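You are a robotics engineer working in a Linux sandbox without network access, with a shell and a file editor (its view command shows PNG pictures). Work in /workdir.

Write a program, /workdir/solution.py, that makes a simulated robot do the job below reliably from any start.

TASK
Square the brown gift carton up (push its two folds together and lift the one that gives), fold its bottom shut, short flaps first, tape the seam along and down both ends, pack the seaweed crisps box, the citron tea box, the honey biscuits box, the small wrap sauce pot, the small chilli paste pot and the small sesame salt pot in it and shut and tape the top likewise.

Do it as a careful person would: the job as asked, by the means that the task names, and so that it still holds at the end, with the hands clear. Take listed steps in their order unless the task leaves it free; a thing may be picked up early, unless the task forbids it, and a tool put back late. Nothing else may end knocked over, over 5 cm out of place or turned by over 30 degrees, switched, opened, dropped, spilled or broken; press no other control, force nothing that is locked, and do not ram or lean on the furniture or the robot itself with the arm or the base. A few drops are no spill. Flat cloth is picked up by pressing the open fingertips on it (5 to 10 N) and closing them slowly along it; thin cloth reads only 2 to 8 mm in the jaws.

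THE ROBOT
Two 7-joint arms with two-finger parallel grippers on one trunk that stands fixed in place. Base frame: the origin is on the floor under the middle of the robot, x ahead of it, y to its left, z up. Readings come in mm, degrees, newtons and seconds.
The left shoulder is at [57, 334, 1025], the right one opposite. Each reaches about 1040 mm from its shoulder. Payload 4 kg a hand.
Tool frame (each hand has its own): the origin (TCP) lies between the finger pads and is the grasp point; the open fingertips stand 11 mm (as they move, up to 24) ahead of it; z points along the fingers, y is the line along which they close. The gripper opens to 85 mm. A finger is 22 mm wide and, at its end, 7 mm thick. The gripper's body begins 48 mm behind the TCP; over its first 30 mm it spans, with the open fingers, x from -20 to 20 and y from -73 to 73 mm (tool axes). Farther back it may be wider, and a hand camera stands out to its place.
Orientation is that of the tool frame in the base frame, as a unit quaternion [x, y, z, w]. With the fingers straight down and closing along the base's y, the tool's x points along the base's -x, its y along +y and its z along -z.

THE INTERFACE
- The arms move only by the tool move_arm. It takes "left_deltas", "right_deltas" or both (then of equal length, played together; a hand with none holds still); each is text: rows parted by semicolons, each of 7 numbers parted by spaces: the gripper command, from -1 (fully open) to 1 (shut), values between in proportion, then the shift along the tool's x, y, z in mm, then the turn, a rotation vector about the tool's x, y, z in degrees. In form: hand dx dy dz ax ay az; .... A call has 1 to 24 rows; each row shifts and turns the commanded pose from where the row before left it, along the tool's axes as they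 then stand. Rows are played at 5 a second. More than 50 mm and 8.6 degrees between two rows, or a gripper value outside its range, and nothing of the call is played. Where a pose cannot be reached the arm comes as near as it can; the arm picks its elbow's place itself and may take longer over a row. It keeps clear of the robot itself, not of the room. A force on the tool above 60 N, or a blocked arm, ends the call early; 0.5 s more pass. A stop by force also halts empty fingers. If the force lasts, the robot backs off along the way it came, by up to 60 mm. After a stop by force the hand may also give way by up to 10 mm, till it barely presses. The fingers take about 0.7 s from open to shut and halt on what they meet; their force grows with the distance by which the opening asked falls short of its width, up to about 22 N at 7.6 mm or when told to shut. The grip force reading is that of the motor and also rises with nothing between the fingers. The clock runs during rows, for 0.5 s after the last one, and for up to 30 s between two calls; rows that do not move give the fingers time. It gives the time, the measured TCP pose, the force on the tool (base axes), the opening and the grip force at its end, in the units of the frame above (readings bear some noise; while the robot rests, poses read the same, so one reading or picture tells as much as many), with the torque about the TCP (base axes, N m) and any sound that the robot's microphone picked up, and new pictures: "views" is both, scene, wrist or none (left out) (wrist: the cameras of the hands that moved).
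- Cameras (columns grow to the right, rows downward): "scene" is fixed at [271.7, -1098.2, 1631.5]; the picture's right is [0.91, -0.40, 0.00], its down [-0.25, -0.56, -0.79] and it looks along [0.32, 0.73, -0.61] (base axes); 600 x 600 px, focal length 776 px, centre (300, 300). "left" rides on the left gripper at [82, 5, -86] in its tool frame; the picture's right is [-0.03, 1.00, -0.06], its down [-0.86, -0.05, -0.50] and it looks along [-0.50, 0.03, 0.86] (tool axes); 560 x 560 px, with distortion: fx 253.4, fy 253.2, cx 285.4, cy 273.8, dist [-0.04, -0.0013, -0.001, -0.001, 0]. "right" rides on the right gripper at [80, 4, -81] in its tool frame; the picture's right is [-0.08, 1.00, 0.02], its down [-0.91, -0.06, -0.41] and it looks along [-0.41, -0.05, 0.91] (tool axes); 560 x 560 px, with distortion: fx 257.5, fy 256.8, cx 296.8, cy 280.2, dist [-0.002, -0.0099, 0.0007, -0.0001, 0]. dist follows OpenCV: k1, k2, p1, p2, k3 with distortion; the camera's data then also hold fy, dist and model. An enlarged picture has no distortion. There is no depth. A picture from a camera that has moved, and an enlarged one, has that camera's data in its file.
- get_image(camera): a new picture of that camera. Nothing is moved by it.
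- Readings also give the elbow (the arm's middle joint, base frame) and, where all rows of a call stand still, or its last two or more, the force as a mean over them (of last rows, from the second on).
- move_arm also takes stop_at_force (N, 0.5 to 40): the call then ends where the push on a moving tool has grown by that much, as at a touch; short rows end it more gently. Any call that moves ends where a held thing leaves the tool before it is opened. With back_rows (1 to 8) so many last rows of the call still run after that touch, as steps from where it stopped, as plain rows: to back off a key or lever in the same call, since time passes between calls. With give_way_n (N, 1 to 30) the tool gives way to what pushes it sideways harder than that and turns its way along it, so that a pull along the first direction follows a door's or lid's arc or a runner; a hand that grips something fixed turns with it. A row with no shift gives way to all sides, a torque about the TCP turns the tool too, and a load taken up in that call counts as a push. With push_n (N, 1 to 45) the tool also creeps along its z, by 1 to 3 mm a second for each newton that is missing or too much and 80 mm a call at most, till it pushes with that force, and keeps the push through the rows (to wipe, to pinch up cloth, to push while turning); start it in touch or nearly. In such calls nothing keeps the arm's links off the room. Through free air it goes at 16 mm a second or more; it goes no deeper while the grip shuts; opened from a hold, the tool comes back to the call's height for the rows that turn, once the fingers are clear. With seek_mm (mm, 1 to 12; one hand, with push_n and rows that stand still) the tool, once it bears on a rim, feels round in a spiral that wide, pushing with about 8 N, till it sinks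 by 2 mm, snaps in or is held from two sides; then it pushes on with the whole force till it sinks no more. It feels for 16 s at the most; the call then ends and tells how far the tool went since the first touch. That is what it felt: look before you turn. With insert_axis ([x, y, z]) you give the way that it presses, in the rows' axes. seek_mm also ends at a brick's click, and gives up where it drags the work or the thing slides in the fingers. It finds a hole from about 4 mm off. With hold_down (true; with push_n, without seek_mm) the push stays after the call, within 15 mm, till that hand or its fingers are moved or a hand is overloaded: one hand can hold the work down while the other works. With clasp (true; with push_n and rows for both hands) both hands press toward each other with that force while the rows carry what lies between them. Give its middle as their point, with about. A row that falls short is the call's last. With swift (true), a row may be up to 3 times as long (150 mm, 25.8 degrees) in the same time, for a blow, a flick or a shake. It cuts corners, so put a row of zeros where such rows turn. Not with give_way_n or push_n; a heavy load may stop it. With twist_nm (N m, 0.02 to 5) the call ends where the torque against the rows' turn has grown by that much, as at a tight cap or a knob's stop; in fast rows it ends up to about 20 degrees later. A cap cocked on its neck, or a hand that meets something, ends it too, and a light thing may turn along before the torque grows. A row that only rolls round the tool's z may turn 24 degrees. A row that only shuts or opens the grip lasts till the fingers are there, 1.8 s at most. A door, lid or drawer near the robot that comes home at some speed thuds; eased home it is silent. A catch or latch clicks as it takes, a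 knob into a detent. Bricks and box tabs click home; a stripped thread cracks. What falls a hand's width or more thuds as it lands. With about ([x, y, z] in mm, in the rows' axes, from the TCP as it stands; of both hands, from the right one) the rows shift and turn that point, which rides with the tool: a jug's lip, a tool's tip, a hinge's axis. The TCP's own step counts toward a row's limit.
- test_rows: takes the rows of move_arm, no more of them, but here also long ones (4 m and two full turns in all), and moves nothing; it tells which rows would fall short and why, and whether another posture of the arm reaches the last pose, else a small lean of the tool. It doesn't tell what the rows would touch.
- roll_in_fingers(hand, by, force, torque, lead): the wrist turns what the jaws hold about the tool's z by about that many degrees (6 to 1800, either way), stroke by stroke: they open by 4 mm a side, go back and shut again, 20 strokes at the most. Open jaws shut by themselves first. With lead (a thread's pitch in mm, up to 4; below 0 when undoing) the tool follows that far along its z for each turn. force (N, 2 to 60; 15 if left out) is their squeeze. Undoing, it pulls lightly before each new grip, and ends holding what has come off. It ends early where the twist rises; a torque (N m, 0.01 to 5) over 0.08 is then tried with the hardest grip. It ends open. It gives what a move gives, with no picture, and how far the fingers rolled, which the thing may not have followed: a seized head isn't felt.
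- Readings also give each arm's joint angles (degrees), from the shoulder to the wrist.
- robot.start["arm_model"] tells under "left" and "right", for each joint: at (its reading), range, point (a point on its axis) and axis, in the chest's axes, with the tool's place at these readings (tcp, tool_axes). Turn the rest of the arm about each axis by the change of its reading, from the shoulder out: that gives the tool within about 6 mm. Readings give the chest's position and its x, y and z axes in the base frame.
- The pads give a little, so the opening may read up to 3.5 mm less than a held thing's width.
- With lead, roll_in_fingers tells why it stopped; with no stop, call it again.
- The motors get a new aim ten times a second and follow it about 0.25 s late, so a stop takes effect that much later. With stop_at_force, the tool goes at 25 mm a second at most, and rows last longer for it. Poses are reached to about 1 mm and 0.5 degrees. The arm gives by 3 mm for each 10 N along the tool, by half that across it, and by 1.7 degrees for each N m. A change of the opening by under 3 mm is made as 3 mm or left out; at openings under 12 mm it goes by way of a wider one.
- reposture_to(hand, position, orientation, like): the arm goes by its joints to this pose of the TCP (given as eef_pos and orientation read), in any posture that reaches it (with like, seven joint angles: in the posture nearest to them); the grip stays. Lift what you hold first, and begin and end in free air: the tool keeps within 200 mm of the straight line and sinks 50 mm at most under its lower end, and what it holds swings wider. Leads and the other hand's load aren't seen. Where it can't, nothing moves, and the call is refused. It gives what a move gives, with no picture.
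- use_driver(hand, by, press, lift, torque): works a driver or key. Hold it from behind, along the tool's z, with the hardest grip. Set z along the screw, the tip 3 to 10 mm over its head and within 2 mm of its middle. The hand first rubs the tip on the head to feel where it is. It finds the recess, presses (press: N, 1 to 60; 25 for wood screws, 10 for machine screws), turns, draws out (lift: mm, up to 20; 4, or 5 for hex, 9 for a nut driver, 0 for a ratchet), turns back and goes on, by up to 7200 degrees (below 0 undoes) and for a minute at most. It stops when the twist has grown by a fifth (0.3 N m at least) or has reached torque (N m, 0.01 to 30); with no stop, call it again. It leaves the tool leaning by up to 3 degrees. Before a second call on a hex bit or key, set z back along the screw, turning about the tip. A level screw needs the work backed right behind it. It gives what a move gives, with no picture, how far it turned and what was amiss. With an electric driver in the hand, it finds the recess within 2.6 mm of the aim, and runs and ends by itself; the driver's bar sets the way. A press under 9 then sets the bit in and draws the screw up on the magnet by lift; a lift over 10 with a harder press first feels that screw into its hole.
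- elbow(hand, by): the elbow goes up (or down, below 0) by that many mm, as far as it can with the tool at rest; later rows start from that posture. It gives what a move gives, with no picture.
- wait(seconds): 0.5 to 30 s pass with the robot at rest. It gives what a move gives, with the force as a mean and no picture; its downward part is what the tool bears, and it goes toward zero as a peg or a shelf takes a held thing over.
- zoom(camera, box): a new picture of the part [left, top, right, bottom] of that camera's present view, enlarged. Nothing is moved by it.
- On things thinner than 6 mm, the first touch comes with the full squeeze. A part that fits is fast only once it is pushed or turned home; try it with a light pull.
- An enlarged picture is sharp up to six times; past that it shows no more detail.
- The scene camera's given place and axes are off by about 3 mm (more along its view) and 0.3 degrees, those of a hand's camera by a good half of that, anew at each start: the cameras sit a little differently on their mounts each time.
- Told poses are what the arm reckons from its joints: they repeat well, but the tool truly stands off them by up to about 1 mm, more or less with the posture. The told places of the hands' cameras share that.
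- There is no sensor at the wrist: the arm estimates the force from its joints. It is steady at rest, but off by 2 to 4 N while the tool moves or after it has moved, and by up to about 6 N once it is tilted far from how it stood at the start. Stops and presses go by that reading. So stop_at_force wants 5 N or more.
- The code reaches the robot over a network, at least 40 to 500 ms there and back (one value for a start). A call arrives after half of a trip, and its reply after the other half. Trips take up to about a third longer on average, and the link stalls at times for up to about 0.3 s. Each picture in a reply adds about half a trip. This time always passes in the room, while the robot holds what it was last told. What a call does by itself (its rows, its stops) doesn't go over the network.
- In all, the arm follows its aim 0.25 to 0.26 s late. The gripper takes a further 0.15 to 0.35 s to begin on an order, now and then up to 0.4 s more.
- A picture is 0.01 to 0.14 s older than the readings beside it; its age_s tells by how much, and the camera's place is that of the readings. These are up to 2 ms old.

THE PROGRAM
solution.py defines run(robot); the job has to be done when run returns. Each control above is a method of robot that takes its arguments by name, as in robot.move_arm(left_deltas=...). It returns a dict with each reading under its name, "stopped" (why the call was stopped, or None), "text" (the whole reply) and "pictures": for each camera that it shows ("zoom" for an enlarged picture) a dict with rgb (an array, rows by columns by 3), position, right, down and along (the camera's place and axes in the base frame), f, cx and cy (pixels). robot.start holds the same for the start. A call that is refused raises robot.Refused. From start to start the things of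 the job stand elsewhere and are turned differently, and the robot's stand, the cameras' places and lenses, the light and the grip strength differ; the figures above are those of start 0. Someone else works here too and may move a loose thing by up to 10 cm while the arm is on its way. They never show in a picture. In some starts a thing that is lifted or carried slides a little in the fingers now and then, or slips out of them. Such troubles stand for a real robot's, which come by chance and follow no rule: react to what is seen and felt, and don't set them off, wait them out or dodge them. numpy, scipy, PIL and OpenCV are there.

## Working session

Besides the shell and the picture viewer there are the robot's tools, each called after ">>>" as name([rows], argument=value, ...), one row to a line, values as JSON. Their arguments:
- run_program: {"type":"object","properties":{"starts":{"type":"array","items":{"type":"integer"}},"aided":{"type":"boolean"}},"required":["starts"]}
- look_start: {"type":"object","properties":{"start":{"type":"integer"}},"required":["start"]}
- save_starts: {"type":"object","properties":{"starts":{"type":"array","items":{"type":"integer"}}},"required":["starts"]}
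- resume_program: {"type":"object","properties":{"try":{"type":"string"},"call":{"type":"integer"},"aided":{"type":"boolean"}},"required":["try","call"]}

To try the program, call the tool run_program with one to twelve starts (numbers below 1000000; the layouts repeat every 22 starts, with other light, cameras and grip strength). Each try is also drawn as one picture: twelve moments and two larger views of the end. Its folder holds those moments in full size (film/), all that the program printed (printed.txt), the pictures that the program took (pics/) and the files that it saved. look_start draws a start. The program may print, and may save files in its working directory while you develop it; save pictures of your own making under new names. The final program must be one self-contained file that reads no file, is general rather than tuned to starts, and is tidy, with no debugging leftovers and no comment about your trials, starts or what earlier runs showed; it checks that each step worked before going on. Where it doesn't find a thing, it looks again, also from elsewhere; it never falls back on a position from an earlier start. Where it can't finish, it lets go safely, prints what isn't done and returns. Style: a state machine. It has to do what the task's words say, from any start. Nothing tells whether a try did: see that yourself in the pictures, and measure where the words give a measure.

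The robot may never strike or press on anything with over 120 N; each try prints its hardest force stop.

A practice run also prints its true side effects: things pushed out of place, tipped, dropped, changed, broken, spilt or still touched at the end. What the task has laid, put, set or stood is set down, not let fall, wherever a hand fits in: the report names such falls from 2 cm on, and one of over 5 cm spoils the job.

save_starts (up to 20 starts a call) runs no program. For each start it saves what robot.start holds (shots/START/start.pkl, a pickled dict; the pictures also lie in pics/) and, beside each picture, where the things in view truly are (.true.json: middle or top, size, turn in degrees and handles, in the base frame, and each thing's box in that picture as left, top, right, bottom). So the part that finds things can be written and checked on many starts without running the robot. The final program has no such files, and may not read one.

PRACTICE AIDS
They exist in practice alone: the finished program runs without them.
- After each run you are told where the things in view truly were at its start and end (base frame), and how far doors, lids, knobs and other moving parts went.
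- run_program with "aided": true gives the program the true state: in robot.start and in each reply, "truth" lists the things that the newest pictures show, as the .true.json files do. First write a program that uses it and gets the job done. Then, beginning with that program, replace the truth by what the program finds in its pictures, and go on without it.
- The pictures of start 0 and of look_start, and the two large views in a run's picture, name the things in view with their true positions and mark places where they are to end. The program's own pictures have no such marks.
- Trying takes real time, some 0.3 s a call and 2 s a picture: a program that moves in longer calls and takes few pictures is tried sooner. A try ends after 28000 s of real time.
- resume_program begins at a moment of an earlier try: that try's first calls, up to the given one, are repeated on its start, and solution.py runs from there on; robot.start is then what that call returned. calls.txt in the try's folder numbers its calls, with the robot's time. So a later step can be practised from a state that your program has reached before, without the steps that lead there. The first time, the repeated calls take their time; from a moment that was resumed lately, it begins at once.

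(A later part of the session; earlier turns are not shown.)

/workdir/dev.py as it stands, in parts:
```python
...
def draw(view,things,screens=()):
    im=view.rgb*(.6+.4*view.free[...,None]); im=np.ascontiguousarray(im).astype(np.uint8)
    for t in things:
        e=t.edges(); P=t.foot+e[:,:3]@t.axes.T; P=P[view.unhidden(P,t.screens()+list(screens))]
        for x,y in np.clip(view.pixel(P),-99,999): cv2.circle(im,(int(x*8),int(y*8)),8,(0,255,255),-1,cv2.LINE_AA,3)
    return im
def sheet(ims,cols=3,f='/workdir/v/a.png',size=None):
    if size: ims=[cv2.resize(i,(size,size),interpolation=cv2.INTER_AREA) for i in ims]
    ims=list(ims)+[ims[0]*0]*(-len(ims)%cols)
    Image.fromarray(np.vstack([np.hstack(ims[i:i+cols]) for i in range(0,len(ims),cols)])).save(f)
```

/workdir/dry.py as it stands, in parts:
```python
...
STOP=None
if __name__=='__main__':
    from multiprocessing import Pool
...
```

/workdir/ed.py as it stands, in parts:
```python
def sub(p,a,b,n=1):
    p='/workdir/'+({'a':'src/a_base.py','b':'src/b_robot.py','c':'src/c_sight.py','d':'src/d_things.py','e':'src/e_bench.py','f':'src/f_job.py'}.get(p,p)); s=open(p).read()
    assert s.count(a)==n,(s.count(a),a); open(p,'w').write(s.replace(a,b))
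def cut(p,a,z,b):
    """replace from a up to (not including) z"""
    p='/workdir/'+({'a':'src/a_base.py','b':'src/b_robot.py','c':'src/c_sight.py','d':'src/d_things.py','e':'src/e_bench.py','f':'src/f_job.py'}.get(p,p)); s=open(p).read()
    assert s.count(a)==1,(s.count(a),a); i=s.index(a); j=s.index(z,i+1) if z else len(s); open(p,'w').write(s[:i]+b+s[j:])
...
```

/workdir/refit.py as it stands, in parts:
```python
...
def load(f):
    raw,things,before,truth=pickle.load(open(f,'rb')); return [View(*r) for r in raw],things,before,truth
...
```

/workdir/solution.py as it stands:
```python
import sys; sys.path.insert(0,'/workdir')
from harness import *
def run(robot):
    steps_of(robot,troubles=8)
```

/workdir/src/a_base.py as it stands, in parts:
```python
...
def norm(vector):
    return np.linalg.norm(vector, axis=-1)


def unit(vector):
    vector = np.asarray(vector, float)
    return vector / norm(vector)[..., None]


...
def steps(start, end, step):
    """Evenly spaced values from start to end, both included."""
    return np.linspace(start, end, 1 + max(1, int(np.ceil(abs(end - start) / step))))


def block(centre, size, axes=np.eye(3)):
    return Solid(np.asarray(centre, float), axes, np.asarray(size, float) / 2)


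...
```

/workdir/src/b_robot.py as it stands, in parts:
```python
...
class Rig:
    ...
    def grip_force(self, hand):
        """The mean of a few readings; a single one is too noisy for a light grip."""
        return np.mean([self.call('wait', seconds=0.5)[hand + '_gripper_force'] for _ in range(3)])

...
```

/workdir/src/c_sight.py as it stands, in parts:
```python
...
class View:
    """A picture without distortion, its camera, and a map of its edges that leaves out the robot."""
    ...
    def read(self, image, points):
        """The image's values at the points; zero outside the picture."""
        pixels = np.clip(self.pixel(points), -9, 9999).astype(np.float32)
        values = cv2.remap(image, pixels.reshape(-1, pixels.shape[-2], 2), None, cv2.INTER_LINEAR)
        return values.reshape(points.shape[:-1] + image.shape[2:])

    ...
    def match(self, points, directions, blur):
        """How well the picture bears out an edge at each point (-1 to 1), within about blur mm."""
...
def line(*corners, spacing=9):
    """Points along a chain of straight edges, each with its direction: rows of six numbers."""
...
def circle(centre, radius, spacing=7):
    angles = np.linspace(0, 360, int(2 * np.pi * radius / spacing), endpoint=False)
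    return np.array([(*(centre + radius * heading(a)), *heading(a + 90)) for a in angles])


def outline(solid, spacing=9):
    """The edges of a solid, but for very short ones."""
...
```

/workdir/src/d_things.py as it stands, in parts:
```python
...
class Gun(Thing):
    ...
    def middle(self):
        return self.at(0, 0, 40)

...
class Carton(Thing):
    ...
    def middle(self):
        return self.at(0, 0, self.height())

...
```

```bash
cd /workdir && cat harness.py ed.py dev.py; cat build.py
```

```text
# dev harness: logging, overlays, checkpoints
from dev import *
import dev,traceback
T0=time.time(); N=[0]; TRUTH={}; FRESH=[]; SPENT=Counter()
def log(*a): print(re.sub(r'(?<=\[) +| +(?=\])|(?<=\S ) +','',' '.join(map(str,a))),file=open('log.txt','a'))
_call=Rig.call
def call(s,name,**k):
    t=time.time()
    try: r=_call(s,name,**k)
    except s.robot.Refused as e: log('   REFUSED',name,k.get('hand'),str(e)[:200]); N[0]-=1; raise
    finally: N[0]+=1; SPENT[name]+=time.time()-t
    line=[f'{x.name}:{x.lineno}' for x in traceback.extract_stack() if 'f_job' in x.filename or 'solution' in x.filename][-1:]
    heard=[l for l in r['text'].split('\n') if l.startswith('heard')]
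    hs=[h for h in HANDS if h+'_deltas' in k or k.get('hand')==h]
    print(N[0],name[:4],*line,*[f"{h[0]} p{s.pose(h)[0]} lag{s.lag(h) if name=='move_arm' else ''} F{s.force(h)} w{s.width(h):.1f}/{s.reading[h+'_gripper_force']} q{np.degrees(s.posture(h)).round().astype(int)}" for h in hs],*heard,r.get('stopped') or '',file=open('moves.txt','a'))
    if heard: log('  ',N[0],*line,*heard)
    if r.get('truth') and name=='zoom':
        FRESH[:]=[t['name'].replace('brown gift ','') for t in r['truth']]; TRUTH.update(zip(FRESH,r['truth']))
    return r
Rig.call=call
_vi=View.__init__
def vi(s,p,b): _vi(s,p,b); s.raw=(p,b); s.n=N[0]
View.__init__=vi
def angles(): return ' '.join(''.join(w[0] for w in k.split()[1:3])+'=%g'%TRUTH[k]['now'] for k in sorted(FRESH,key=lambda k:k.split()[:0:-1]) if abs(TRUTH[k].get('now',0))>1.5 and 'back wall' not in k)
def error(t):
    if not FRESH: return ''
    if isinstance(t,Carton):
        for a,b in(('carton left wall','carton right wall'),('carton','carton back wall')):
            if a in FRESH and b in FRESH: return 'err %s '%(t.middle()-(np.array(TRUTH[a]['centre'])+TRUTH[b]['centre'])/2)+angles()
        return angles()
    if isinstance(t,FlatCarton) and 'carton' in FRESH: C=TRUTH['carton']; return 'err %s'%(t.foot-C['centre']-80*heading(C['yaw'])+2*UP)
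    C=[TRUTH[k] for k in FRESH if k.endswith(t.NAME) and 'goal' not in k]
    if C: C=min(C,key=lambda c:norm(t.foot-c['centre'])); return 'err %s %.0f'%(t.foot-[*C['centre'][:2],C['foot_top_z'][0]],(t.yaw-C['yaw']+90)%180-90)
    return ''
VIEWS=[]; _view=Rig.view
def view(s,*a,**k): VIEWS.append(_view(s,*a,**k)); return VIEWS[-1]
Rig.view=view
def keep(tag,things,before=None):
    if VIEWS:
        sheet([draw(v,things) for v in VIEWS],len(VIEWS),'o_%03d_%s.jpg'%(N[0],tag))
        pickle.dump(([v.raw for v in VIEWS],things,before,{k:TRUTH[k] for k in FRESH}),open('v_%03d_%s.pkl'%(N[0],tag),'wb'))
    VIEWS.clear()
def say(tag,t): log('  ',N[0],tag,t.NAME,t.foot,'%.1f'%t.yaw,'s=%.2f'%t.score,*['%s=%.0f'%(k[0],v) for k,v in t.angle.items() if abs(v)>1.5],error(t))
LAST=[None]; _seek=Thing.seek
def seek(s,*a,**k): LAST[0]=s; return _seek(s,*a,**k)
Thing.seek=seek
def wrap(name):
    f=getattr(Bench,name)
    def g(s,t,*a,**k):
        VIEWS.clear(); before=deepcopy(t); r=None
        try: r=f(s,t,*a,**k); return r
        finally: o=r if isinstance(r,Thing) else LAST[0]; say(name,o); keep(name,[o],before)
    setattr(Bench,name,g)
wrap('locate'); wrap('confirm')
_ip=Job.is_packed
def ip(s,v):
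    r=_ip(s,v); say('packed %s'%r,LAST[0]); VIEWS[:]=[v]; keep('packed',[LAST[0]]); return r
Job.is_packed=ip
def restore(robot,folder,n):
    job,state=pickle.load(open(f'/workdir/runs/{folder}/ck_{n:03d}.pkl','rb')); job.rig.robot=robot; N[0]=n; return job,state
def checkpoint(job,state):
    robot,job.rig.robot=job.rig.robot,None; pickle.dump((job,state),open('ck_%03d.pkl'%N[0],'wb')); job.rig.robot=robot
    log(N[0],state.upper(),'t=%.0f real=%.0f'%(job.rig.reading['time'],time.time()-T0))
def steps_of(robot,resume=None,count=99,state=None,fix=None,troubles=3,until=None):
    job,st=restore(robot,*resume) if resume else (Job(robot),'survey'); state=state or st
    if fix: fix(job)
    failed=state.startswith('!'); state=state.strip('!'); visits=Counter()
    while state and count and state!=until:
        checkpoint(job,'!'*failed+state); count-=1; was=state; visits[state,job.taped,job.packed]+=1
        if visits[state,job.taped,job.packed]>(20 if state=='inspect' else 10): break
        try: state,failed=job.recover(state) if failed else getattr(job,state)(),False
        except Exception as e:
            log('FAILED',N[0],repr(e)[:150],*[f'{x.name}:{x.lineno}' for x in traceback.extract_tb(e.__traceback__)][1:]); failed=True; troubles-=1
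            if not troubles or not isinstance(e,(Trouble,robot.Refused)): break
        finally:
            if was=='survey':
                log('  survey',*['%s %.2f'%(t.NAME[-3:],t.score)+(' '+error(t) if error(t) and max(map(abs,map(float,re.findall(r'-?[\d.]+',error(t))[:3])))>3 else '') for t in job.things()])
            keep(was,job.things())
    checkpoint(job,'!'*failed+(state or 'end'))
    return job
def probe(job,tag='',cams=('scene',),save=False):
    rig=job.rig; seen={}
    for c in cams:
        r=rig.call('get_image',camera=c); seen.update({t['name'].replace('brown gift ',''):t for t in r['truth']})
        if save: Image.fromarray(r['pictures'][c]['rgb']).save('p_%03d_%s.jpg'%(N[0],c))
    FRESH[:]=list(seen); TRUTH.update(seen); C=job.carton; A=C.axes
    at=''
    for k in('carton','carton back wall'):
        if k in seen: at+=' %s'%((np.array(seen[k]['centre'])-C.foot)@A)+(' y%.0f'%(seen[k]['yaw']-C.yaw) if k=='carton' else '')
    log('  P',N[0],tag,angles(),at,*[f"{h[0]} lag{rig.lag(h)@A} F{rig.force(h)@A}" for h in HANDS])
def stepwise(job,cams=('scene',),every=3):
    """every listed pose becomes a call of its own, followed by a probe"""
    mv=Rig.move
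    def move(s,paths,**k):
        n=len(list(paths.values())[0])
        for i in range(0,n,every):
            r=mv(s,{h:list(p)[i:i+every] for h,p in paths.items()},**k)
            if max(norm(s.lag(h)) for h in HANDS)>1.6: probe(job,[x.lineno for x in traceback.extract_stack() if 'f_job' in x.filename][-1],cams)
        return r
    Rig.move=move
def gunshot(job,tag=''):
    rig=job.rig; v=rig.view('right'); VIEWS.pop(); p,A=rig.pose('right'); g,G=job.grip; R=A@G.T; o=p-R@g; t=TRUTH.get('red tape gun')
    c,h=[(np.array(x)-o)@R for x in (t['centre'],t['handles'][0])]
    pickle.dump((v.raw,(p,A),job.grip,c,h),open('g_%03d.pkl'%N[0],'wb'))
    log('  G',N[0],tag,c,h,'th%.1f'%np.degrees(np.arctan2(h[2]-c[2],c[0]-h[0])),rig.reading['right_gripper_force'])
_sg=Gun.seen_grip
def sg(v,pose,grip):
    try: return _sg(v,pose,grip)
    finally:
        t=TRUTH.get('red tape gun'); th=''; c=h=None
        if t: R=pose[1]@grip[1].T; c,h=[(np.array(x)-pose[0])@R+grip[0] for x in (t['centre'],t['handles'][0])]; th='true %s %.1f'%(c,np.degrees(np.arctan2(h[2]-c[2],c[0]-h[0])))
        pickle.dump((v.raw,pose,grip,c,h),open('g_%03d.pkl'%N[0],'wb')); log('  ',N[0],'grip',Gun.note[0],'s=%.2f'%Gun.note[1],th)
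Gun.seen_grip=staticmethod(sg)
def sub(p,a,b,n=1):
    p='/workdir/'+({'a':'src/a_base.py','b':'src/b_robot.py','c':'src/c_sight.py','d':'src/d_things.py','e':'src/e_bench.py','f':'src/f_job.py'}.get(p,p)); s=open(p).read()
    assert s.count(a)==n,(s.count(a),a); open(p,'w').write(s.replace(a,b))
def cut(p,a,z,b):
    """replace from a up to (not including) z"""
    p='/workdir/'+({'a':'src/a_base.py','b':'src/b_robot.py','c':'src/c_sight.py','d':'src/d_things.py','e':'src/e_bench.py','f':'src/f_job.py'}.get(p,p)); s=open(p).read()
    assert s.count(a)==1,(s.count(a),a); i=s.index(a); j=s.index(z,i+1) if z else len(s); open(p,'w').write(s[:i]+b+s[j:])
def sol(body):
    open('/workdir/solution.py','w').write("import sys; sys.path.insert(0,'/workdir')\nfrom harness import *\ndef run(robot):\n"+''.join('    '+l+'\n' for l in body.strip().split('\n')))
import os
os.environ['OMP_NUM_THREADS']=os.environ['OPENBLAS_NUM_THREADS']='1'
import glob,pickle,time,sys,json
for _f in sorted(glob.glob('/workdir/src/*.py')): exec(compile(open(_f).read(),_f,'exec'))
np.set_printoptions(precision=1,suppress=True,linewidth=200)
from PIL import Image
def draw(view,things,screens=()):
    im=view.rgb*(.6+.4*view.free[...,None]); im=np.ascontiguousarray(im).astype(np.uint8)
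    for t in things:
        e=t.edges(); P=t.foot+e[:,:3]@t.axes.T; P=P[view.unhidden(P,t.screens()+list(screens))]
        for x,y in np.clip(view.pixel(P),-99,999): cv2.circle(im,(int(x*8),int(y*8)),8,(0,255,255),-1,cv2.LINE_AA,3)
    return im
def sheet(ims,cols=3,f='/workdir/v/a.png',size=None):
    if size: ims=[cv2.resize(i,(size,size),interpolation=cv2.INTER_AREA) for i in ims]
    ims=list(ims)+[ims[0]*0]*(-len(ims)%cols)
    Image.fromarray(np.vstack([np.hstack(ims[i:i+cols]) for i in range(0,len(ims),cols)])).save(f)
import glob,re
s='\n'.join(open(f).read().rstrip('\n')+'\n\n' for f in sorted(glob.glob('/workdir/src/*.py')))
s=re.sub(r' *Gun\.note = .*\n','',s).rstrip('\n')+'\n'
compile(s,'solution.py','exec'); open('/workdir/solution.py','w').write(s); print(len(s.split('\n')),'lines')
```

```bash
cd /workdir && ls runs/065_start59/v_4[4-9]* runs/065_start51/v_5[2-9]* | head -40; grep -l "FETCH_GUN" runs/*/log.txt; cat > sh1.py <<'E'
from dev import *
import sys
ims=[]
for f in sys.argv[1:]:
    raws,things,before,truth=pickle.load(open(f,'rb'))
    print(f,len(raws),{k:v for k,v in truth.items() if 'gun' in k})
    ims+=[r[0]['rgb'] for r in raws]
sheet(ims,4,size=400)
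E
sed -i 's/^from dev import \*/from dev import */' sh1.py; ./py sh1.py runs/065_start59/v_459_locate.pkl $(ls runs/065_start51/v_5[2-9]*locate.pkl | head -1)
```

```text
runs/065_start51/v_527_locate.pkl
runs/065_start51/v_531_locate.pkl
runs/065_start51/v_535_locate.pkl
runs/065_start51/v_539_locate.pkl
runs/065_start51/v_543_locate.pkl
runs/065_start59/v_459_locate.pkl
runs/065_start59/v_473_locate.pkl
runs/065_start59/v_487_locate.pkl
runs/060_start25/log.txt
runs/061_start39/log.txt
runs/064_start34/log.txt
runs/065_start51/log.txt
runs/065_start59/log.txt
runs/065_start59/v_459_locate.pkl 6 {}
runs/065_start51/v_527_locate.pkl 2 {'red tape gun': {'name': 'red tape gun', 'centre': [791.0, -740.0, 768.0], 'size': [307.0, 125.0, 58.0], 'yaw': 74.0, 'tilt': 176, 'foot_top_z': [728.0, 809.0], 'handles': [[748.0, -825.0, 762.0]]}}
```

View /workdir/v/a.png

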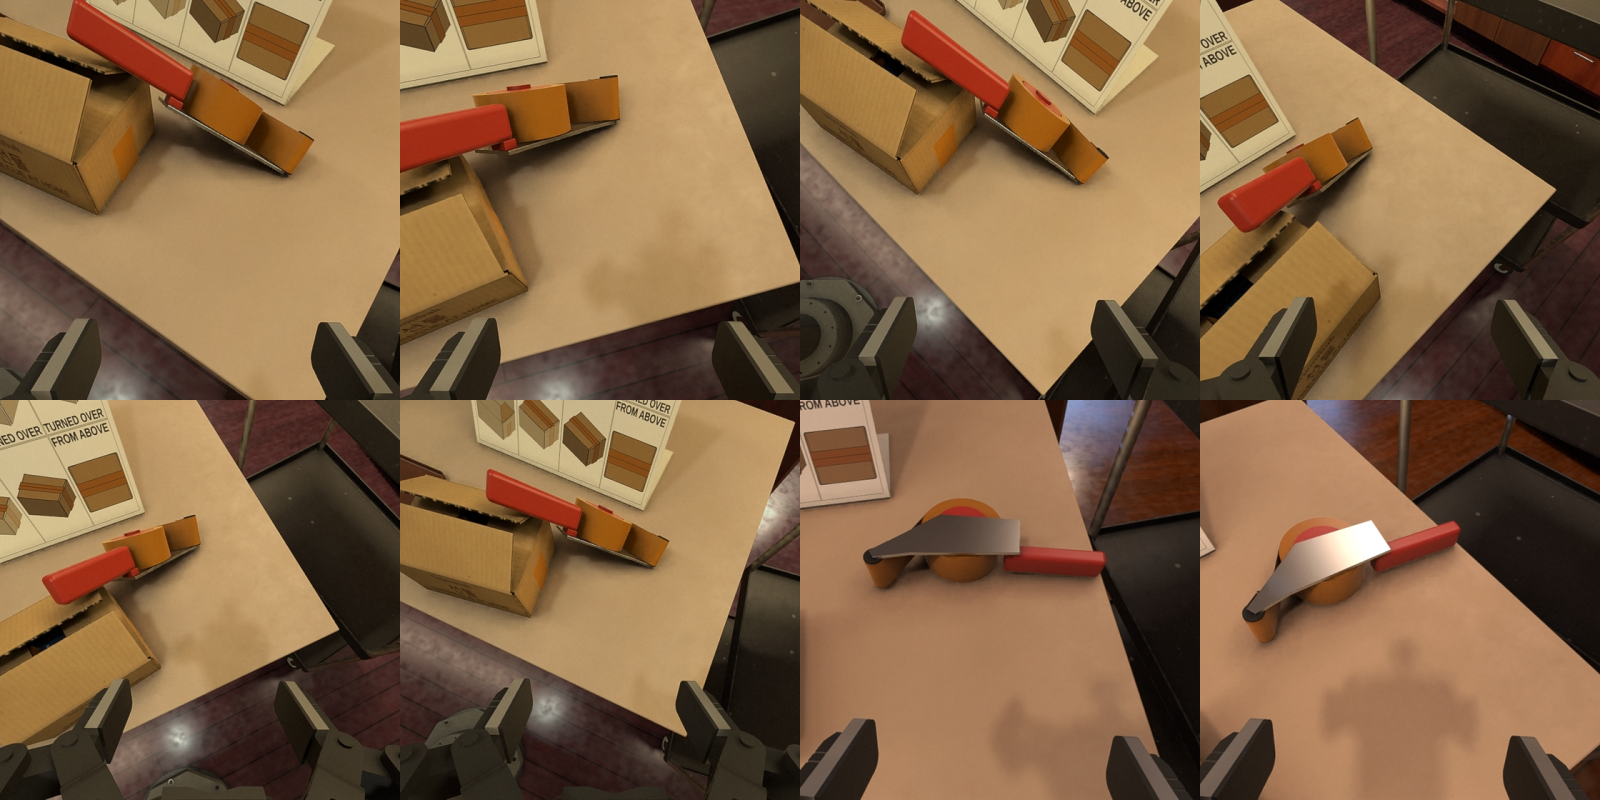

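```bash
cd /workdir && grep -H "lost what it held" runs/0[4-6]*/log.txt | cut -c1-230; for r in 065_start59 065_start51 064_start34 056_start25 061_start39; do echo == $r; grep -n "held thing" runs/$r/moves.txt | cut -c1-260; done; sed -n 432,446p runs/065_start59/moves.txt | cut -c1-200; sed -n 432,446p runs/065_start59/calls.txt | cut -c1-100
```

```text
runs/052_start29/log.txt:FAILED 326 Trouble('the right hand has lost what it held') pack:552 set_down:575 go:193 move:170 heed:184
runs/052_start29/log.txt:FAILED 350 Trouble('the right hand has lost what it held') pack:547 pick_up:568 go:193 move:170 heed:184
runs/052_start29/log.txt:FAILED 374 Trouble('the right hand has lost what it held') pack:547 pick_up:568 go:193 move:170 heed:184
runs/052_start35/log.txt:FAILED 268 Trouble('the left hand has lost what it held') pack:547 pick_up:568 go:193 move:170 heed:184
runs/052_start35/log.txt:FAILED 308 Trouble('the right hand has lost what it held') pack:547 pick_up:568 go:193 move:170 heed:184
runs/056_start25/log.txt:FAILED 151 Trouble('the right hand has lost what it held') tape:422 reach:62 approach:285 travel:326 heed:184
runs/056_start41/log.txt:FAILED 164 Trouble('the right hand has lost what it held') tape:422 reach:62 approach:285 travel:326 heed:184
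runs/064_start34/log.txt:FAILED 538 Trouble('the right hand has lost what it held') tape:442 reach:62 approach:293 travel:334 heed:184
runs/065_start51/log.txt:FAILED 519 Trouble('the right hand has lost what it held') stow_gun:502 reach:63 approach:304 travel:348 heed:190
runs/065_start59/log.txt:FAILED 442 Trouble('the right hand has lost what it held') tape:442 reach:63 approach:304 travel:348 heed:190
== 065_start59
162:162 move tape:473 l p[648.7 -52.2 937.4] lag[  1.9 -10.2 -32.2] F[-1.5  1.1 -1.2] w85.0/0.1 q[  3  50 -24  76 -42  42 -85] stopped in row 4 (left hand): the held thing left the tool; the commanded pose is now the measured one
442:442 repo tape:442 r p[ 664.  -349.7 1162.7] lag F[ 0.6 -1.  -0.9] w0.0/31.0 q[  4   9  17  99 135 -29   6] heard: thud stopped (right hand): the held thing left the tool; the commanded pose is now the measured one
== 065_start51
163:163 move tape:473 l p[ 649.5 -270.2  941.4] lag[ -0.5 -11.1 -35.8] F[0.2 2.5 0.4] w85.0/0.0 q[  33   65    5   36  -54   60 -102] stopped in row 4 (left hand): the held thing left the tool; the commanded pose is now the measured one
519:519 repo stow_gun:502 r p[ 690.2 -732.7  896.4] lag F[ 1.  -3.2  0.6] w0.0/27.6 q[ -49   68  -50   32 -146  -76   76] heard: thud stopped (right hand): the held thing left the tool; the commanded pose is now the measured one
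== 064_start34
193:193 move recover:694 l p[ 655.4 -186.1  972.1] lag[ -1.8   0.7 -82.8] F[-0.6  0.6  1.3] w85.0/0.1 q[  16   60  -27   46  -26   56 -103] stopped in row 6 (left hand): the held thing left the tool; the commanded pose is now the measured one
247:247 move tape:473 l p[ 659.1 -171.3  937.6] lag[ -0.1 -11.1 -31.6] F[-1.6 -0.7  1.7] w85.0/0.0 q[ 37  62  38  52  94 -75  97] stopped in row 4 (left hand): the held thing left the tool; the commanded pose is now the measured one
538:538 repo tape:442 r p[ 808.5 -575.  1128.1] lag F[-1.5 -1.5  3.1] w0.0/24.0 q[ -32   35  -17   69   -7   24 -142] heard: thud stopped (right hand): the held thing left the tool; the commanded pose is now the measured one
602:602 move tape:473 l p[ 654.8 -170.5  858. ] lag[ -0.2  -9.3 -31.9] F[-0.7 -0.9  2.2] w85.0/0.1 q[ 25  64  -3  49 -43  56 -93] stopped in row 4 (left hand): the held thing left the tool; the commanded pose is now the measured one
== 056_start25
151:151 repo tape:422 r p[ 586.4 -712.  1015.9] lag F[ 1.   2.8 -1.3] w0.0/20.3 q[ -65   49   -3   82   99  -75 -108] stopped (right hand): the held thing left the tool; the commanded pose is now the measured one
== 061_start39
124:298 move grasp_gun:414 r p[ 628.3 -708.9  768.4] lag[ 0.9 -0.2  7.1] F[-0.8 -0.1  4.2] w28.8/0.4 q[ -55   58  -26   80   11   24 -148] stopped in row 5 (right hand): the held thing left the tool; the commanded pose is now the measured one
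432 move fold_long_flaps:379 r p[ 667.9 -154.7  911.2] lag[-0.4  0.1 -0. ] F[ 1.2 -1.9 -0.3] w0.0/21.8 q[20 35  4 89  2 31 -9] 
433 move grasp_gun:410 r p[ 667.2 -154.9  910.9] lag[-1.1 -0.1 -0.3] F[ 1.1 -2.3 -2.8] w50.0/0.1 q[20 35  4 89  2 31 -9] 
434 repo grasp_gun:410 r p[ 746.1 -317.1  906.9] lag F[ 2.9  1.2 -2.5] w50.0/0.1 q[ 26  43  41  90 121 -29  -3] 
435 repo grasp_gun:410 r p[ 666.4 -393.9  878.6] lag F[ 3.4  0.8 -0.2] w50.0/0.0 q[ 27  45  48  91 144 -39  -2] 
436 zoom grasp_gun:411 
437 move grasp_gun:412 r p[ 670.6 -393.8  767. ] lag[ 1.8 -0.4 -1.5] F[ 1.3 -0.1 -1.1] w50.0/0.1 q[ 22  54  38  94 135 -26   4] 
438 move grasp_gun:413 r p[ 670.3 -393.8  767.5] lag[ 1.5 -0.4 -1. ] F[ 1.4 -0.1 -1.1] w29.2/0.0 q[ 22  54  38  94 135 -26   4] 
439 move grasp_gun:414 r p[ 677.4 -398.   764.6] lag[ 1.9 -0.4  1.1] F[1.  0.4 0.2] w29.2/0.2 q[ 21  55  38  92 135 -26   4] 
440 move grasp_gun:415 r p[ 678.1 -398.   765.1] lag[ 2.6 -0.4  1.6] F[2.6 0.5 2.1] w22.0/40.8 q[ 22  55  39  92 135 -26   4] 
441 move take_gun:435 r p[ 676.  -397.6  872.9] lag[ 0.5  0.  -0.6] F[ 0.7 -0.9 -5. ] w22.0/41.3 q[ 26  46  47  89 144 -39  -2] 
442 repo tape:442 r p[ 664.  -349.7 1162.7] lag F[ 0.6 -1.  -0.9] w0.0/31.0 q[  4   9  17  99 135 -29   6] heard: thud stopped (right hand): the held thing left the tool; the commanded pose is now the
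443 move recover:694 l p[641.1   3.6 956.8] lag[-0.7 -0.5 -5.7] F[ 0.8  0.6 -1. ] w85.0/0.1 q[ 11  46   8  84 -78  63 -58] 
444 move put_down:675 r p[ 664.  -349.6 1162.7] lag[0.  0.1 0. ] F[ 0.7 -1.1 -0.9] w10.0/0.1 q[  4   9  17  99 135 -29   6] 
445 move fetch_gun:512 r p[ 663.9 -349.6 1162.7] lag[-0.1  0.   0. ] F[ 0.7 -1.  -0.9] w85.0/0.1 q[  4   9  17  99 135 -29   6] 
446 repo fetch_gun:512 r p[ 488.  -462.3  968.7] lag F[ 1.4  0.3 -3. ] w85.0/0.0 q[-28  22  26 120 109 -64 -45] 
432 956.7 s move_arm
433 958.6 s move_arm
434 965.6 s reposture_to
435 967.5 s reposture_to
436 967.6 s zoom
437 973.0 s move_arm
438 974.2 s move_arm
439 975.8 s move_arm
440 977.0 s move_arm
441 979.7 s move_arm
442 987.1 s reposture_to
443 989.9 s move_arm
444 991.0 s move_arm
445 992.9 s move_arm
446 996.3 s reposture_to
```

```bash
cd /workdir && cat > fg.py <<'E'
from dev import *
class FG(Gun):
    """The gun in whatever way it has come to rest."""
    HANDLE, SURE = block((-88, -16.5, 29), (126, 21, 28)), 0.3
    axes = np.eye(3)

    def edges(self):
        rims = [circle((x, y, z), radius, spacing) for x, y, radius, spacing in ((36, 10, 52.5, 10), (141.5, -50.5, 12, 7)) for z in (5, 55)]
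        return np.vstack([outline(self.HANDLE, 14), *rims])

    def rate_poses(self, views, reds, centres, rotations, blur):
        """For each pose of the handle, how well its red outline and the gun's edges show in the views."""
        edges, spins, total = self.edges(), rotations.transpose(0, 2, 1), 0
        points, directions = centres[:, None] + (edges[:, :3] - self.HANDLE.centre) @ spins, edges[:, 3:] @ spins
        spine = centres[:, None] + steps(-56, 56, 16)[:, None] * spins[:, :1]
        for view, red in zip(views, reds):
            side = unit(np.cross(spins[:, :1], spine[:, :1] - view.eye))
            half = np.abs(side @ rotations) @ self.HANDLE.half[:, None]
            for sign, inside in product((-1, 1), (-1, 1)):
                total += inside / 6 * view.read(red, spine + sign * side * (half - inside * (1.5 * blur + 2))).mean(1)
            total += view.match(points, directions, blur).mean(1)
        return total / len(views)

    def search(self, views, reach, random):
        """Climb from many poses that put the handle on something red, dropping the poorer ones as they go."""
        reds = [np.clip(2.5 * np.log((view.rgb[..., 0] + 5) / (view.rgb[..., 1] + 15)) - 1.1, 0, 1) * view.free for view in views]
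        spots = self.middle() + reach * random.uniform(-1, 1, (300, 1000, 3))
        redness = sum(view.read(red, spots) for view, red in zip(views, reds))
        centres = np.repeat(spots.reshape(-1, 3)[np.argsort(-redness, None)[:200]], 60, 0)
        rotations = Rotation.random(len(centres), random).as_matrix()
        for blur, count in zip(np.geomspace(7, 0.8, 7), (400, 200, 80, 30, 12, 6, 3)):
            scores = self.rate_poses(views, reds, centres, rotations, blur)
            keep = np.argsort(-scores)[:count]
            centres, rotations, scores = centres[keep], rotations[keep], scores[keep]
            for _ in range(50):
                change = blur * random.normal(size=(count, 6)) * (random.random((count, 6)) < 0.5) * random.exponential(1, (count, 1))
                tried = centres + (rotations @ change[:, :3, None])[..., 0] * (0.8, 0.4, 0.4), rotations @ Rotation.from_rotvec(change[:, 3:] * (0.04, 0.01, 0.01)).as_matrix()
                rated = self.rate_poses(views, reds, *tried, blur)
                better = rated > scores
                centres[better], rotations[better], scores[better] = tried[0][better], tried[1][better], rated[better]
        best = scores.argmax()
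        self.axes, self.score = rotations[best], scores[best]
        self.foot = centres[best] - self.axes @ self.HANDLE.centre
        self.reds=reds
if __name__=='__main__':
    ims=[]
    for f in sys.argv[1:]:
        raws,things,before,truth=pickle.load(open(f,'rb'))
        views=[View(*r) for r in raws[:3]]
        for seed in range(2):
            g=FG(before.foot,0); t=time.time(); g.search(views,260,np.random.default_rng(seed))
            T=truth.get('red tape gun')
            print(f[5:],'%.2f'%g.score,g.at(*g.HANDLE.centre),Rotation.from_matrix(g.axes).as_euler('ZYX',degrees=True),'%.0fs'%(time.time()-t),T and (T['handles'],T['yaw'],T.get('tilt')))
        ims+=[draw(v,[g]) for v in views[:2]]+[np.dstack([g.reds[0]*255]*3).astype(np.uint8)]
    sheet(ims,6,size=280)
E
ls runs/060_start25/v_*locate* runs/061_start39/v_*locate* runs/064_start34/v_5[4-9]*locate* | tr '\n' ' '
```

```text
runs/060_start25/v_158_locate.pkl runs/060_start25/v_174_locate.pkl runs/060_start25/v_197_locate.pkl runs/061_start39/v_178_locate.pkl runs/061_start39/v_197_locate.pkl runs/061_start39/v_235_locate.pkl runs/061_start39/v_240_locate.pkl runs/061_start39/v_279_locate.pkl runs/061_start39/v_284_locate.pkl runs/061_start39/v_323_locate.pkl runs/061_start39/v_327_locate.pkl runs/064_start34/v_545_locate.pkl runs/064_start34/v_566_locate.pkl runs/064_start34/v_570_locate.pkl 
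```

```bash
cd /workdir && ./py fg.py runs/065_start59/v_459_locate.pkl runs/065_start51/v_527_locate.pkl runs/060_start25/v_158_locate.pkl runs/060_start25/v_174_locate.pkl runs/064_start34/v_545_locate.pkl runs/064_start34/v_566_locate.pkl
```

```text
Traceback (most recent call last):
  File "/workdir/fg.py", line 51, in <module>
    g=FG(before.foot,0); t=time.time(); g.search(views,260,np.random.default_rng(seed))
         ^^^^^^^^^^^
AttributeError: 'list' object has no attribute 'foot'
```

View /workdir/v/a.png

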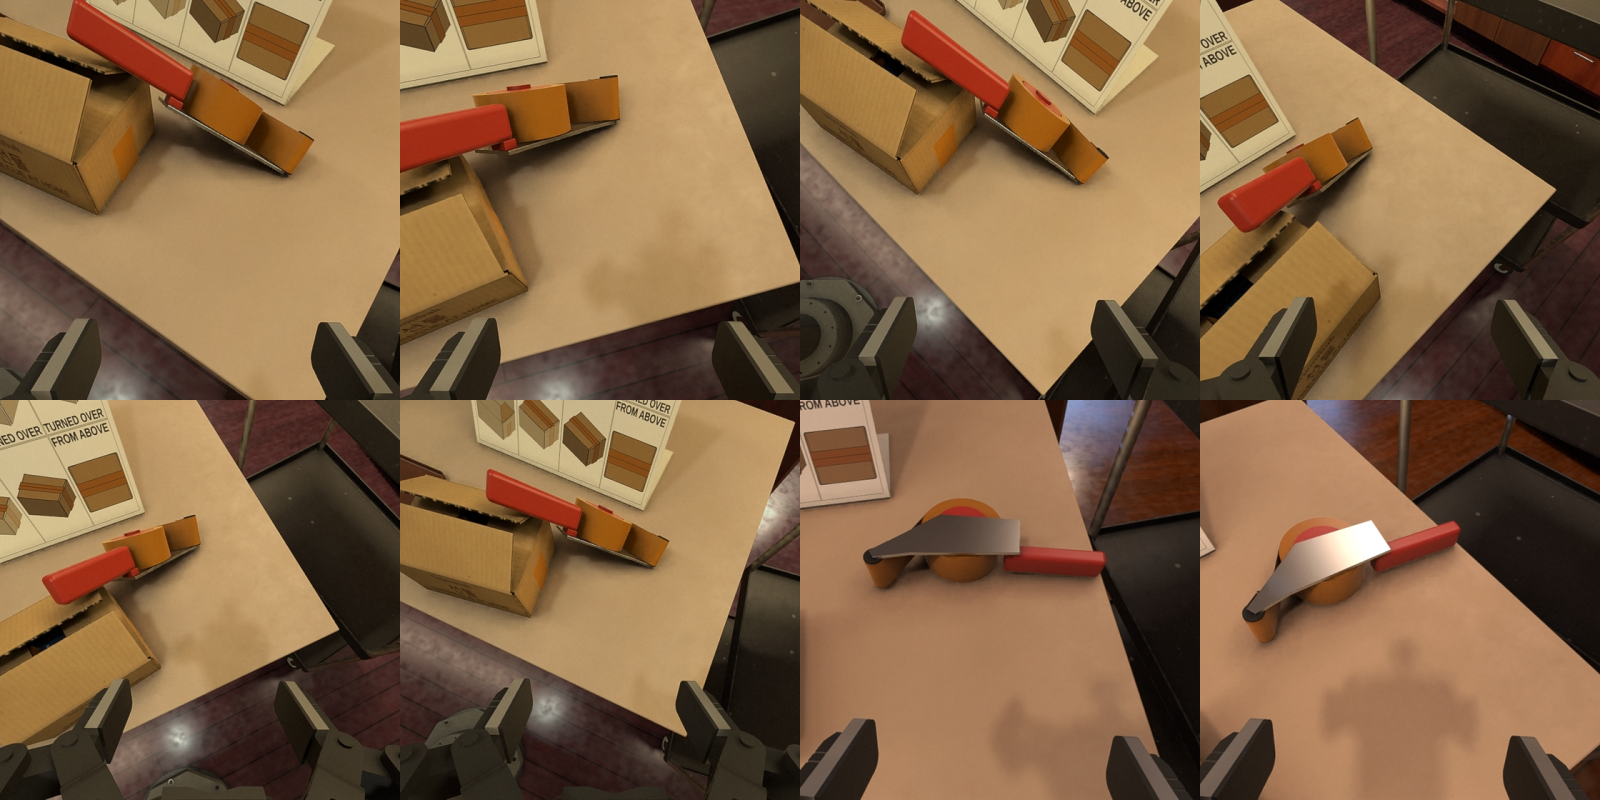

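```bash
cd /workdir && sed -i 's/before.foot/before[0].foot/' fg.py && ./py fg.py runs/065_start59/v_459_locate.pkl runs/065_start51/v_527_locate.pkl runs/060_start25/v_158_locate.pkl runs/060_start25/v_174_locate.pkl runs/064_start34/v_545_locate.pkl runs/064_start34/v_566_locate.pkl
```

```text
065_start59/v_459_locate.pkl 0.56 [ 717.7 -231.7  869. ] [-43.2  38.6 -28.5] 3s None
065_start59/v_459_locate.pkl 0.55 [ 719.3 -229.   867.3] [-46.8  36.4 150.8] 3s None
065_start51/v_527_locate.pkl 0.58 [ 811.  -906.5  650.7] [-10.8  51.6   1.7] 2s ([[748.0, -825.0, 762.0]], 74.0, 176)
065_start51/v_527_locate.pkl 0.58 [ 816.4 -896.3  648.7] [   3.5   49.8 -165.9] 2s ([[748.0, -825.0, 762.0]], 74.0, 176)
060_start25/v_158_locate.pkl 0.52 [ 589.4 -783.7  766.6] [107.4 -27.5 -95.1] 2s ([[591.0, -787.0, 765.0]], 105.0, 90)
060_start25/v_158_locate.pkl 0.60 [ 589.1 -778.8  766.7] [105.4 -22.  -90.7] 2s ([[591.0, -787.0, 765.0]], 105.0, 90)
060_start25/v_174_locate.pkl 0.64 [ 677.6 -686.3  760.4] [128.3  -0.3  -3. ] 2s ([[679.0, -694.0, 762.0]], 128.0, 0)
060_start25/v_174_locate.pkl 0.65 [ 679.2 -688.4  758.8] [128.1  -0.2 -10.3] 2s ([[679.0, -694.0, 762.0]], 128.0, 0)
064_start34/v_545_locate.pkl 0.69 [ 836.4 -679.2  763.9] [ 7.1 -1.3  0.2] 2s None
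064_start34/v_545_locate.pkl 0.69 [ 836.9 -679.3  763.4] [ 7.  -1.3  0.1] 2s None
064_start34/v_566_locate.pkl 0.73 [ 669.3 -548.1  766.3] [-6.5 -0.8  1.6] 2s ([[665.0, -546.0, 766.0]], -7.0, 0)
064_start34/v_566_locate.pkl 0.71 [ 670.3 -548.4  766.7] [-6.6  0.1  0.4] 2s ([[665.0, -546.0, 766.0]], -7.0, 0)
```

View /workdir/v/a.png

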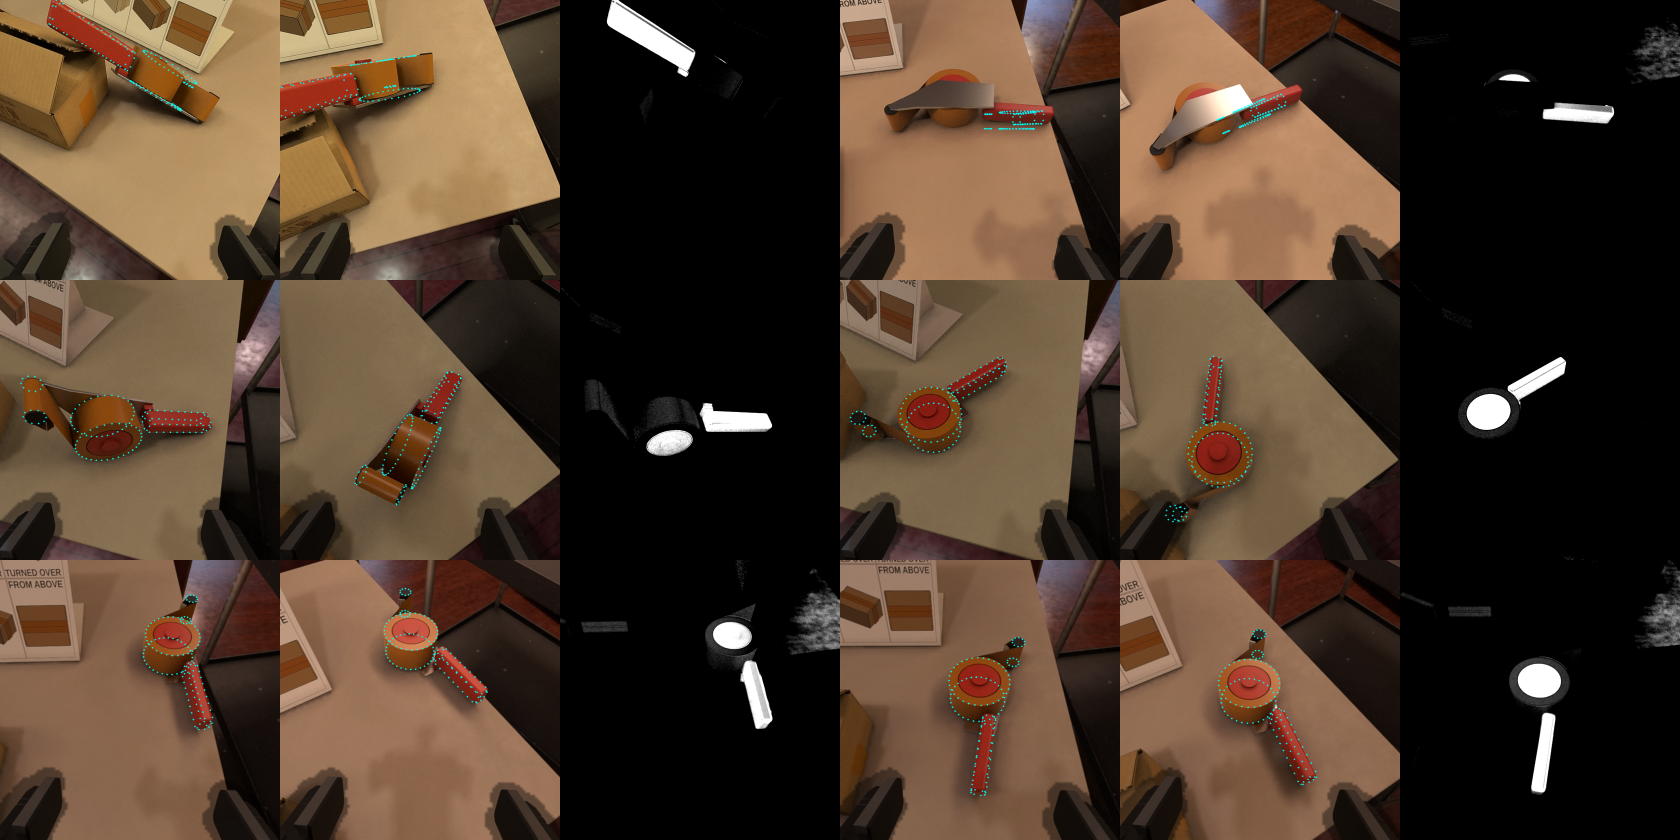

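```bash
cd /workdir && cat > t1.py <<'E'
from dev import *
raws,things,before,truth=pickle.load(open('runs/065_start51/v_527_locate.pkl','rb'))
g=things[0]; R=g.axes@g.body; o=g.foot+g.axes@g.origin; print(g.roll,g.score)
ims=[]
for r in raws:
    v=View(*r); xs,ys=np.meshgrid(np.arange(-170,170,.25),np.arange(-80,80,.25))
    im=v.read(v.rgb,o+np.dstack([xs,ys,0*xs])@R.T).astype(np.uint8)
    for x in range(-160,170,20): cv2.line(im,((x+170)*4,0),((x+170)*4,640),(0,255,255) if x%100 else (0,0,255),1); cv2.putText(im,str(x),((x+170)*4,12),0,.45,(255,255,255))
    for y in range(-60,80,20): cv2.line(im,(0,(y+80)*4),(1360,(y+80)*4),(0,255,255) if y else (0,0,255),1); cv2.putText(im,str(y),(0,(y+80)*4),0,.45,(255,255,255))
    ims.append(im)
sheet(ims[1:],1)
E
./py t1.py
```

```text
180 0.3029130446764916
```

View /workdir/v/a.png

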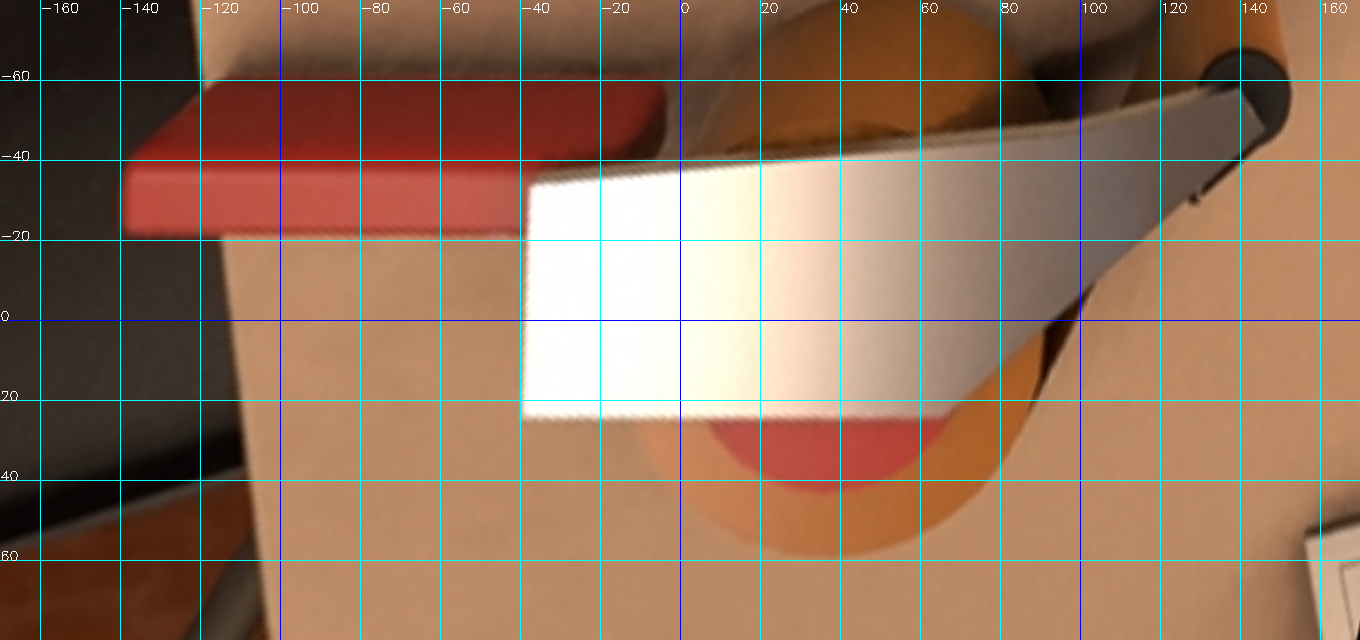

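```bash
cd /workdir && python3 - <<'E'
from ed import *
cut('fg.py','    def edges(self):','    def search(','''    def edges(self):
        rims = [circle((x, y, z), radius, 9) for x, y, radius in ((36, 10, 52.5), (141.5, -50.5, 12)) for z in (5, 55)]
        plate = line((139, -56, 0), (100, -45, 0), (-38, -33, 0), (-38, 25, 0), (68, 25, 0), (146, -46, 0), spacing=11)
        return np.vstack([outline(self.HANDLE, 18), *rims, circle((36, 10, 55), 37, 9), plate])

    def rate_poses(self, views, reds, centres, rotations, blur):
        """For each pose of the handle, how well its red outline and the gun's edges show in the views."""
        edges, spins, total = self.edges(), rotations.transpose(0, 2, 1), 0
        points, directions = centres[:, None] + (edges[:, :3] - self.HANDLE.centre) @ spins, edges[:, 3:] @ spins
        spine = centres[:, None] + steps(-60, 60, 15)[:, None] * spins[:, :1]
        for view, red in zip(views, reds):
            ray = unit(centres[:, None] - view.eye)
            side = np.cross(spins[:, :1], ray)
            half = np.abs(unit(side) @ rotations) @ self.HANDLE.half[:, None]
            for sign, inside in product((-1, 1), (-1, 1)):
                total += inside / 10 * (view.read(red, spine + sign * unit(side) * (half - inside * (1.5 * blur + 2))) * norm(side)).mean(1)
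            total += (view.match(points, directions, blur) * norm(np.cross(directions, ray))).mean(1)
        return total / len(views)

''')
sub('fg.py','range(2)','range(3)')
E
./py fg.py runs/065_start59/v_459_locate.pkl runs/065_start51/v_527_locate.pkl runs/060_start25/v_158_locate.pkl runs/060_start25/v_174_locate.pkl runs/064_start34/v_545_locate.pkl runs/064_start34/v_566_locate.pkl
```

```text
065_start59/v_459_locate.pkl 0.38 [ 714.  -232.2  873.5] [-52.1  34.5 -33.7] 5s None
065_start59/v_459_locate.pkl 0.39 [ 718.1 -227.6  868.3] [-51.7  34.5 -33.3] 5s None
065_start59/v_459_locate.pkl 0.39 [ 716.5 -228.7  870.1] [-53.3  33.6 -34.1] 5s None
065_start51/v_527_locate.pkl 0.31 [ 767.  -847.4  724.2] [59.5 23.8 44.8] 4s ([[748.0, -825.0, 762.0]], 74.0, 176)
065_start51/v_527_locate.pkl 0.31 [ 833.4 -926.2  618. ] [  14.1   47.4 -158.5] 4s ([[748.0, -825.0, 762.0]], 74.0, 176)
065_start51/v_527_locate.pkl 0.32 [ 843.6 -935.3  601.2] [  16.2   46.3 -156.4] 4s ([[748.0, -825.0, 762.0]], 74.0, 176)
060_start25/v_158_locate.pkl 0.34 [ 590.5 -779.2  765. ] [105.5 -21.5 -89.9] 4s ([[591.0, -787.0, 765.0]], 105.0, 90)
060_start25/v_158_locate.pkl 0.34 [ 589.3 -779.8  766.5] [105.  -21.1 -90.1] 4s ([[591.0, -787.0, 765.0]], 105.0, 90)
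060_start25/v_158_locate.pkl 0.23 [ 591.8 -770.1  763.7] [ 90.4  -2.9 -16. ] 4s ([[591.0, -787.0, 765.0]], 105.0, 90)
060_start25/v_174_locate.pkl 0.44 [ 677.1 -687.4  762.7] [127.8   0.7  -3. ] 4s ([[679.0, -694.0, 762.0]], 128.0, 0)
060_start25/v_174_locate.pkl 0.43 [ 674.3 -690.4  766.6] [126.    2.3  -3. ] 4s ([[679.0, -694.0, 762.0]], 128.0, 0)
060_start25/v_174_locate.pkl 0.44 [ 677.3 -687.5  761.7] [128.2   0.   -3. ] 4s ([[679.0, -694.0, 762.0]], 128.0, 0)
064_start34/v_545_locate.pkl 0.45 [ 838.7 -680.3  761.5] [ 7.7 -2.1 -0. ] 4s None
064_start34/v_545_locate.pkl 0.46 [ 836.8 -678.1  765. ] [ 6.5 -0.8 -1.2] 4s None
064_start34/v_545_locate.pkl 0.46 [ 833.8 -678.2  766.1] [ 7.2 -1.4 -0. ] 4s None
064_start34/v_566_locate.pkl 0.50 [ 671.6 -548.7  762.2] [-6.6 -1.6  1. ] 4s ([[665.0, -546.0, 766.0]], -7.0, 0)
064_start34/v_566_locate.pkl 0.51 [ 670.3 -548.2  764.8] [-6.7 -1.   0.6] 3s ([[665.0, -546.0, 766.0]], -7.0, 0)
064_start34/v_566_locate.pkl 0.51 [ 671.2 -548.6  764.6] [-6.7 -0.7  0.2] 4s ([[665.0, -546.0, 766.0]], -7.0, 0)
```

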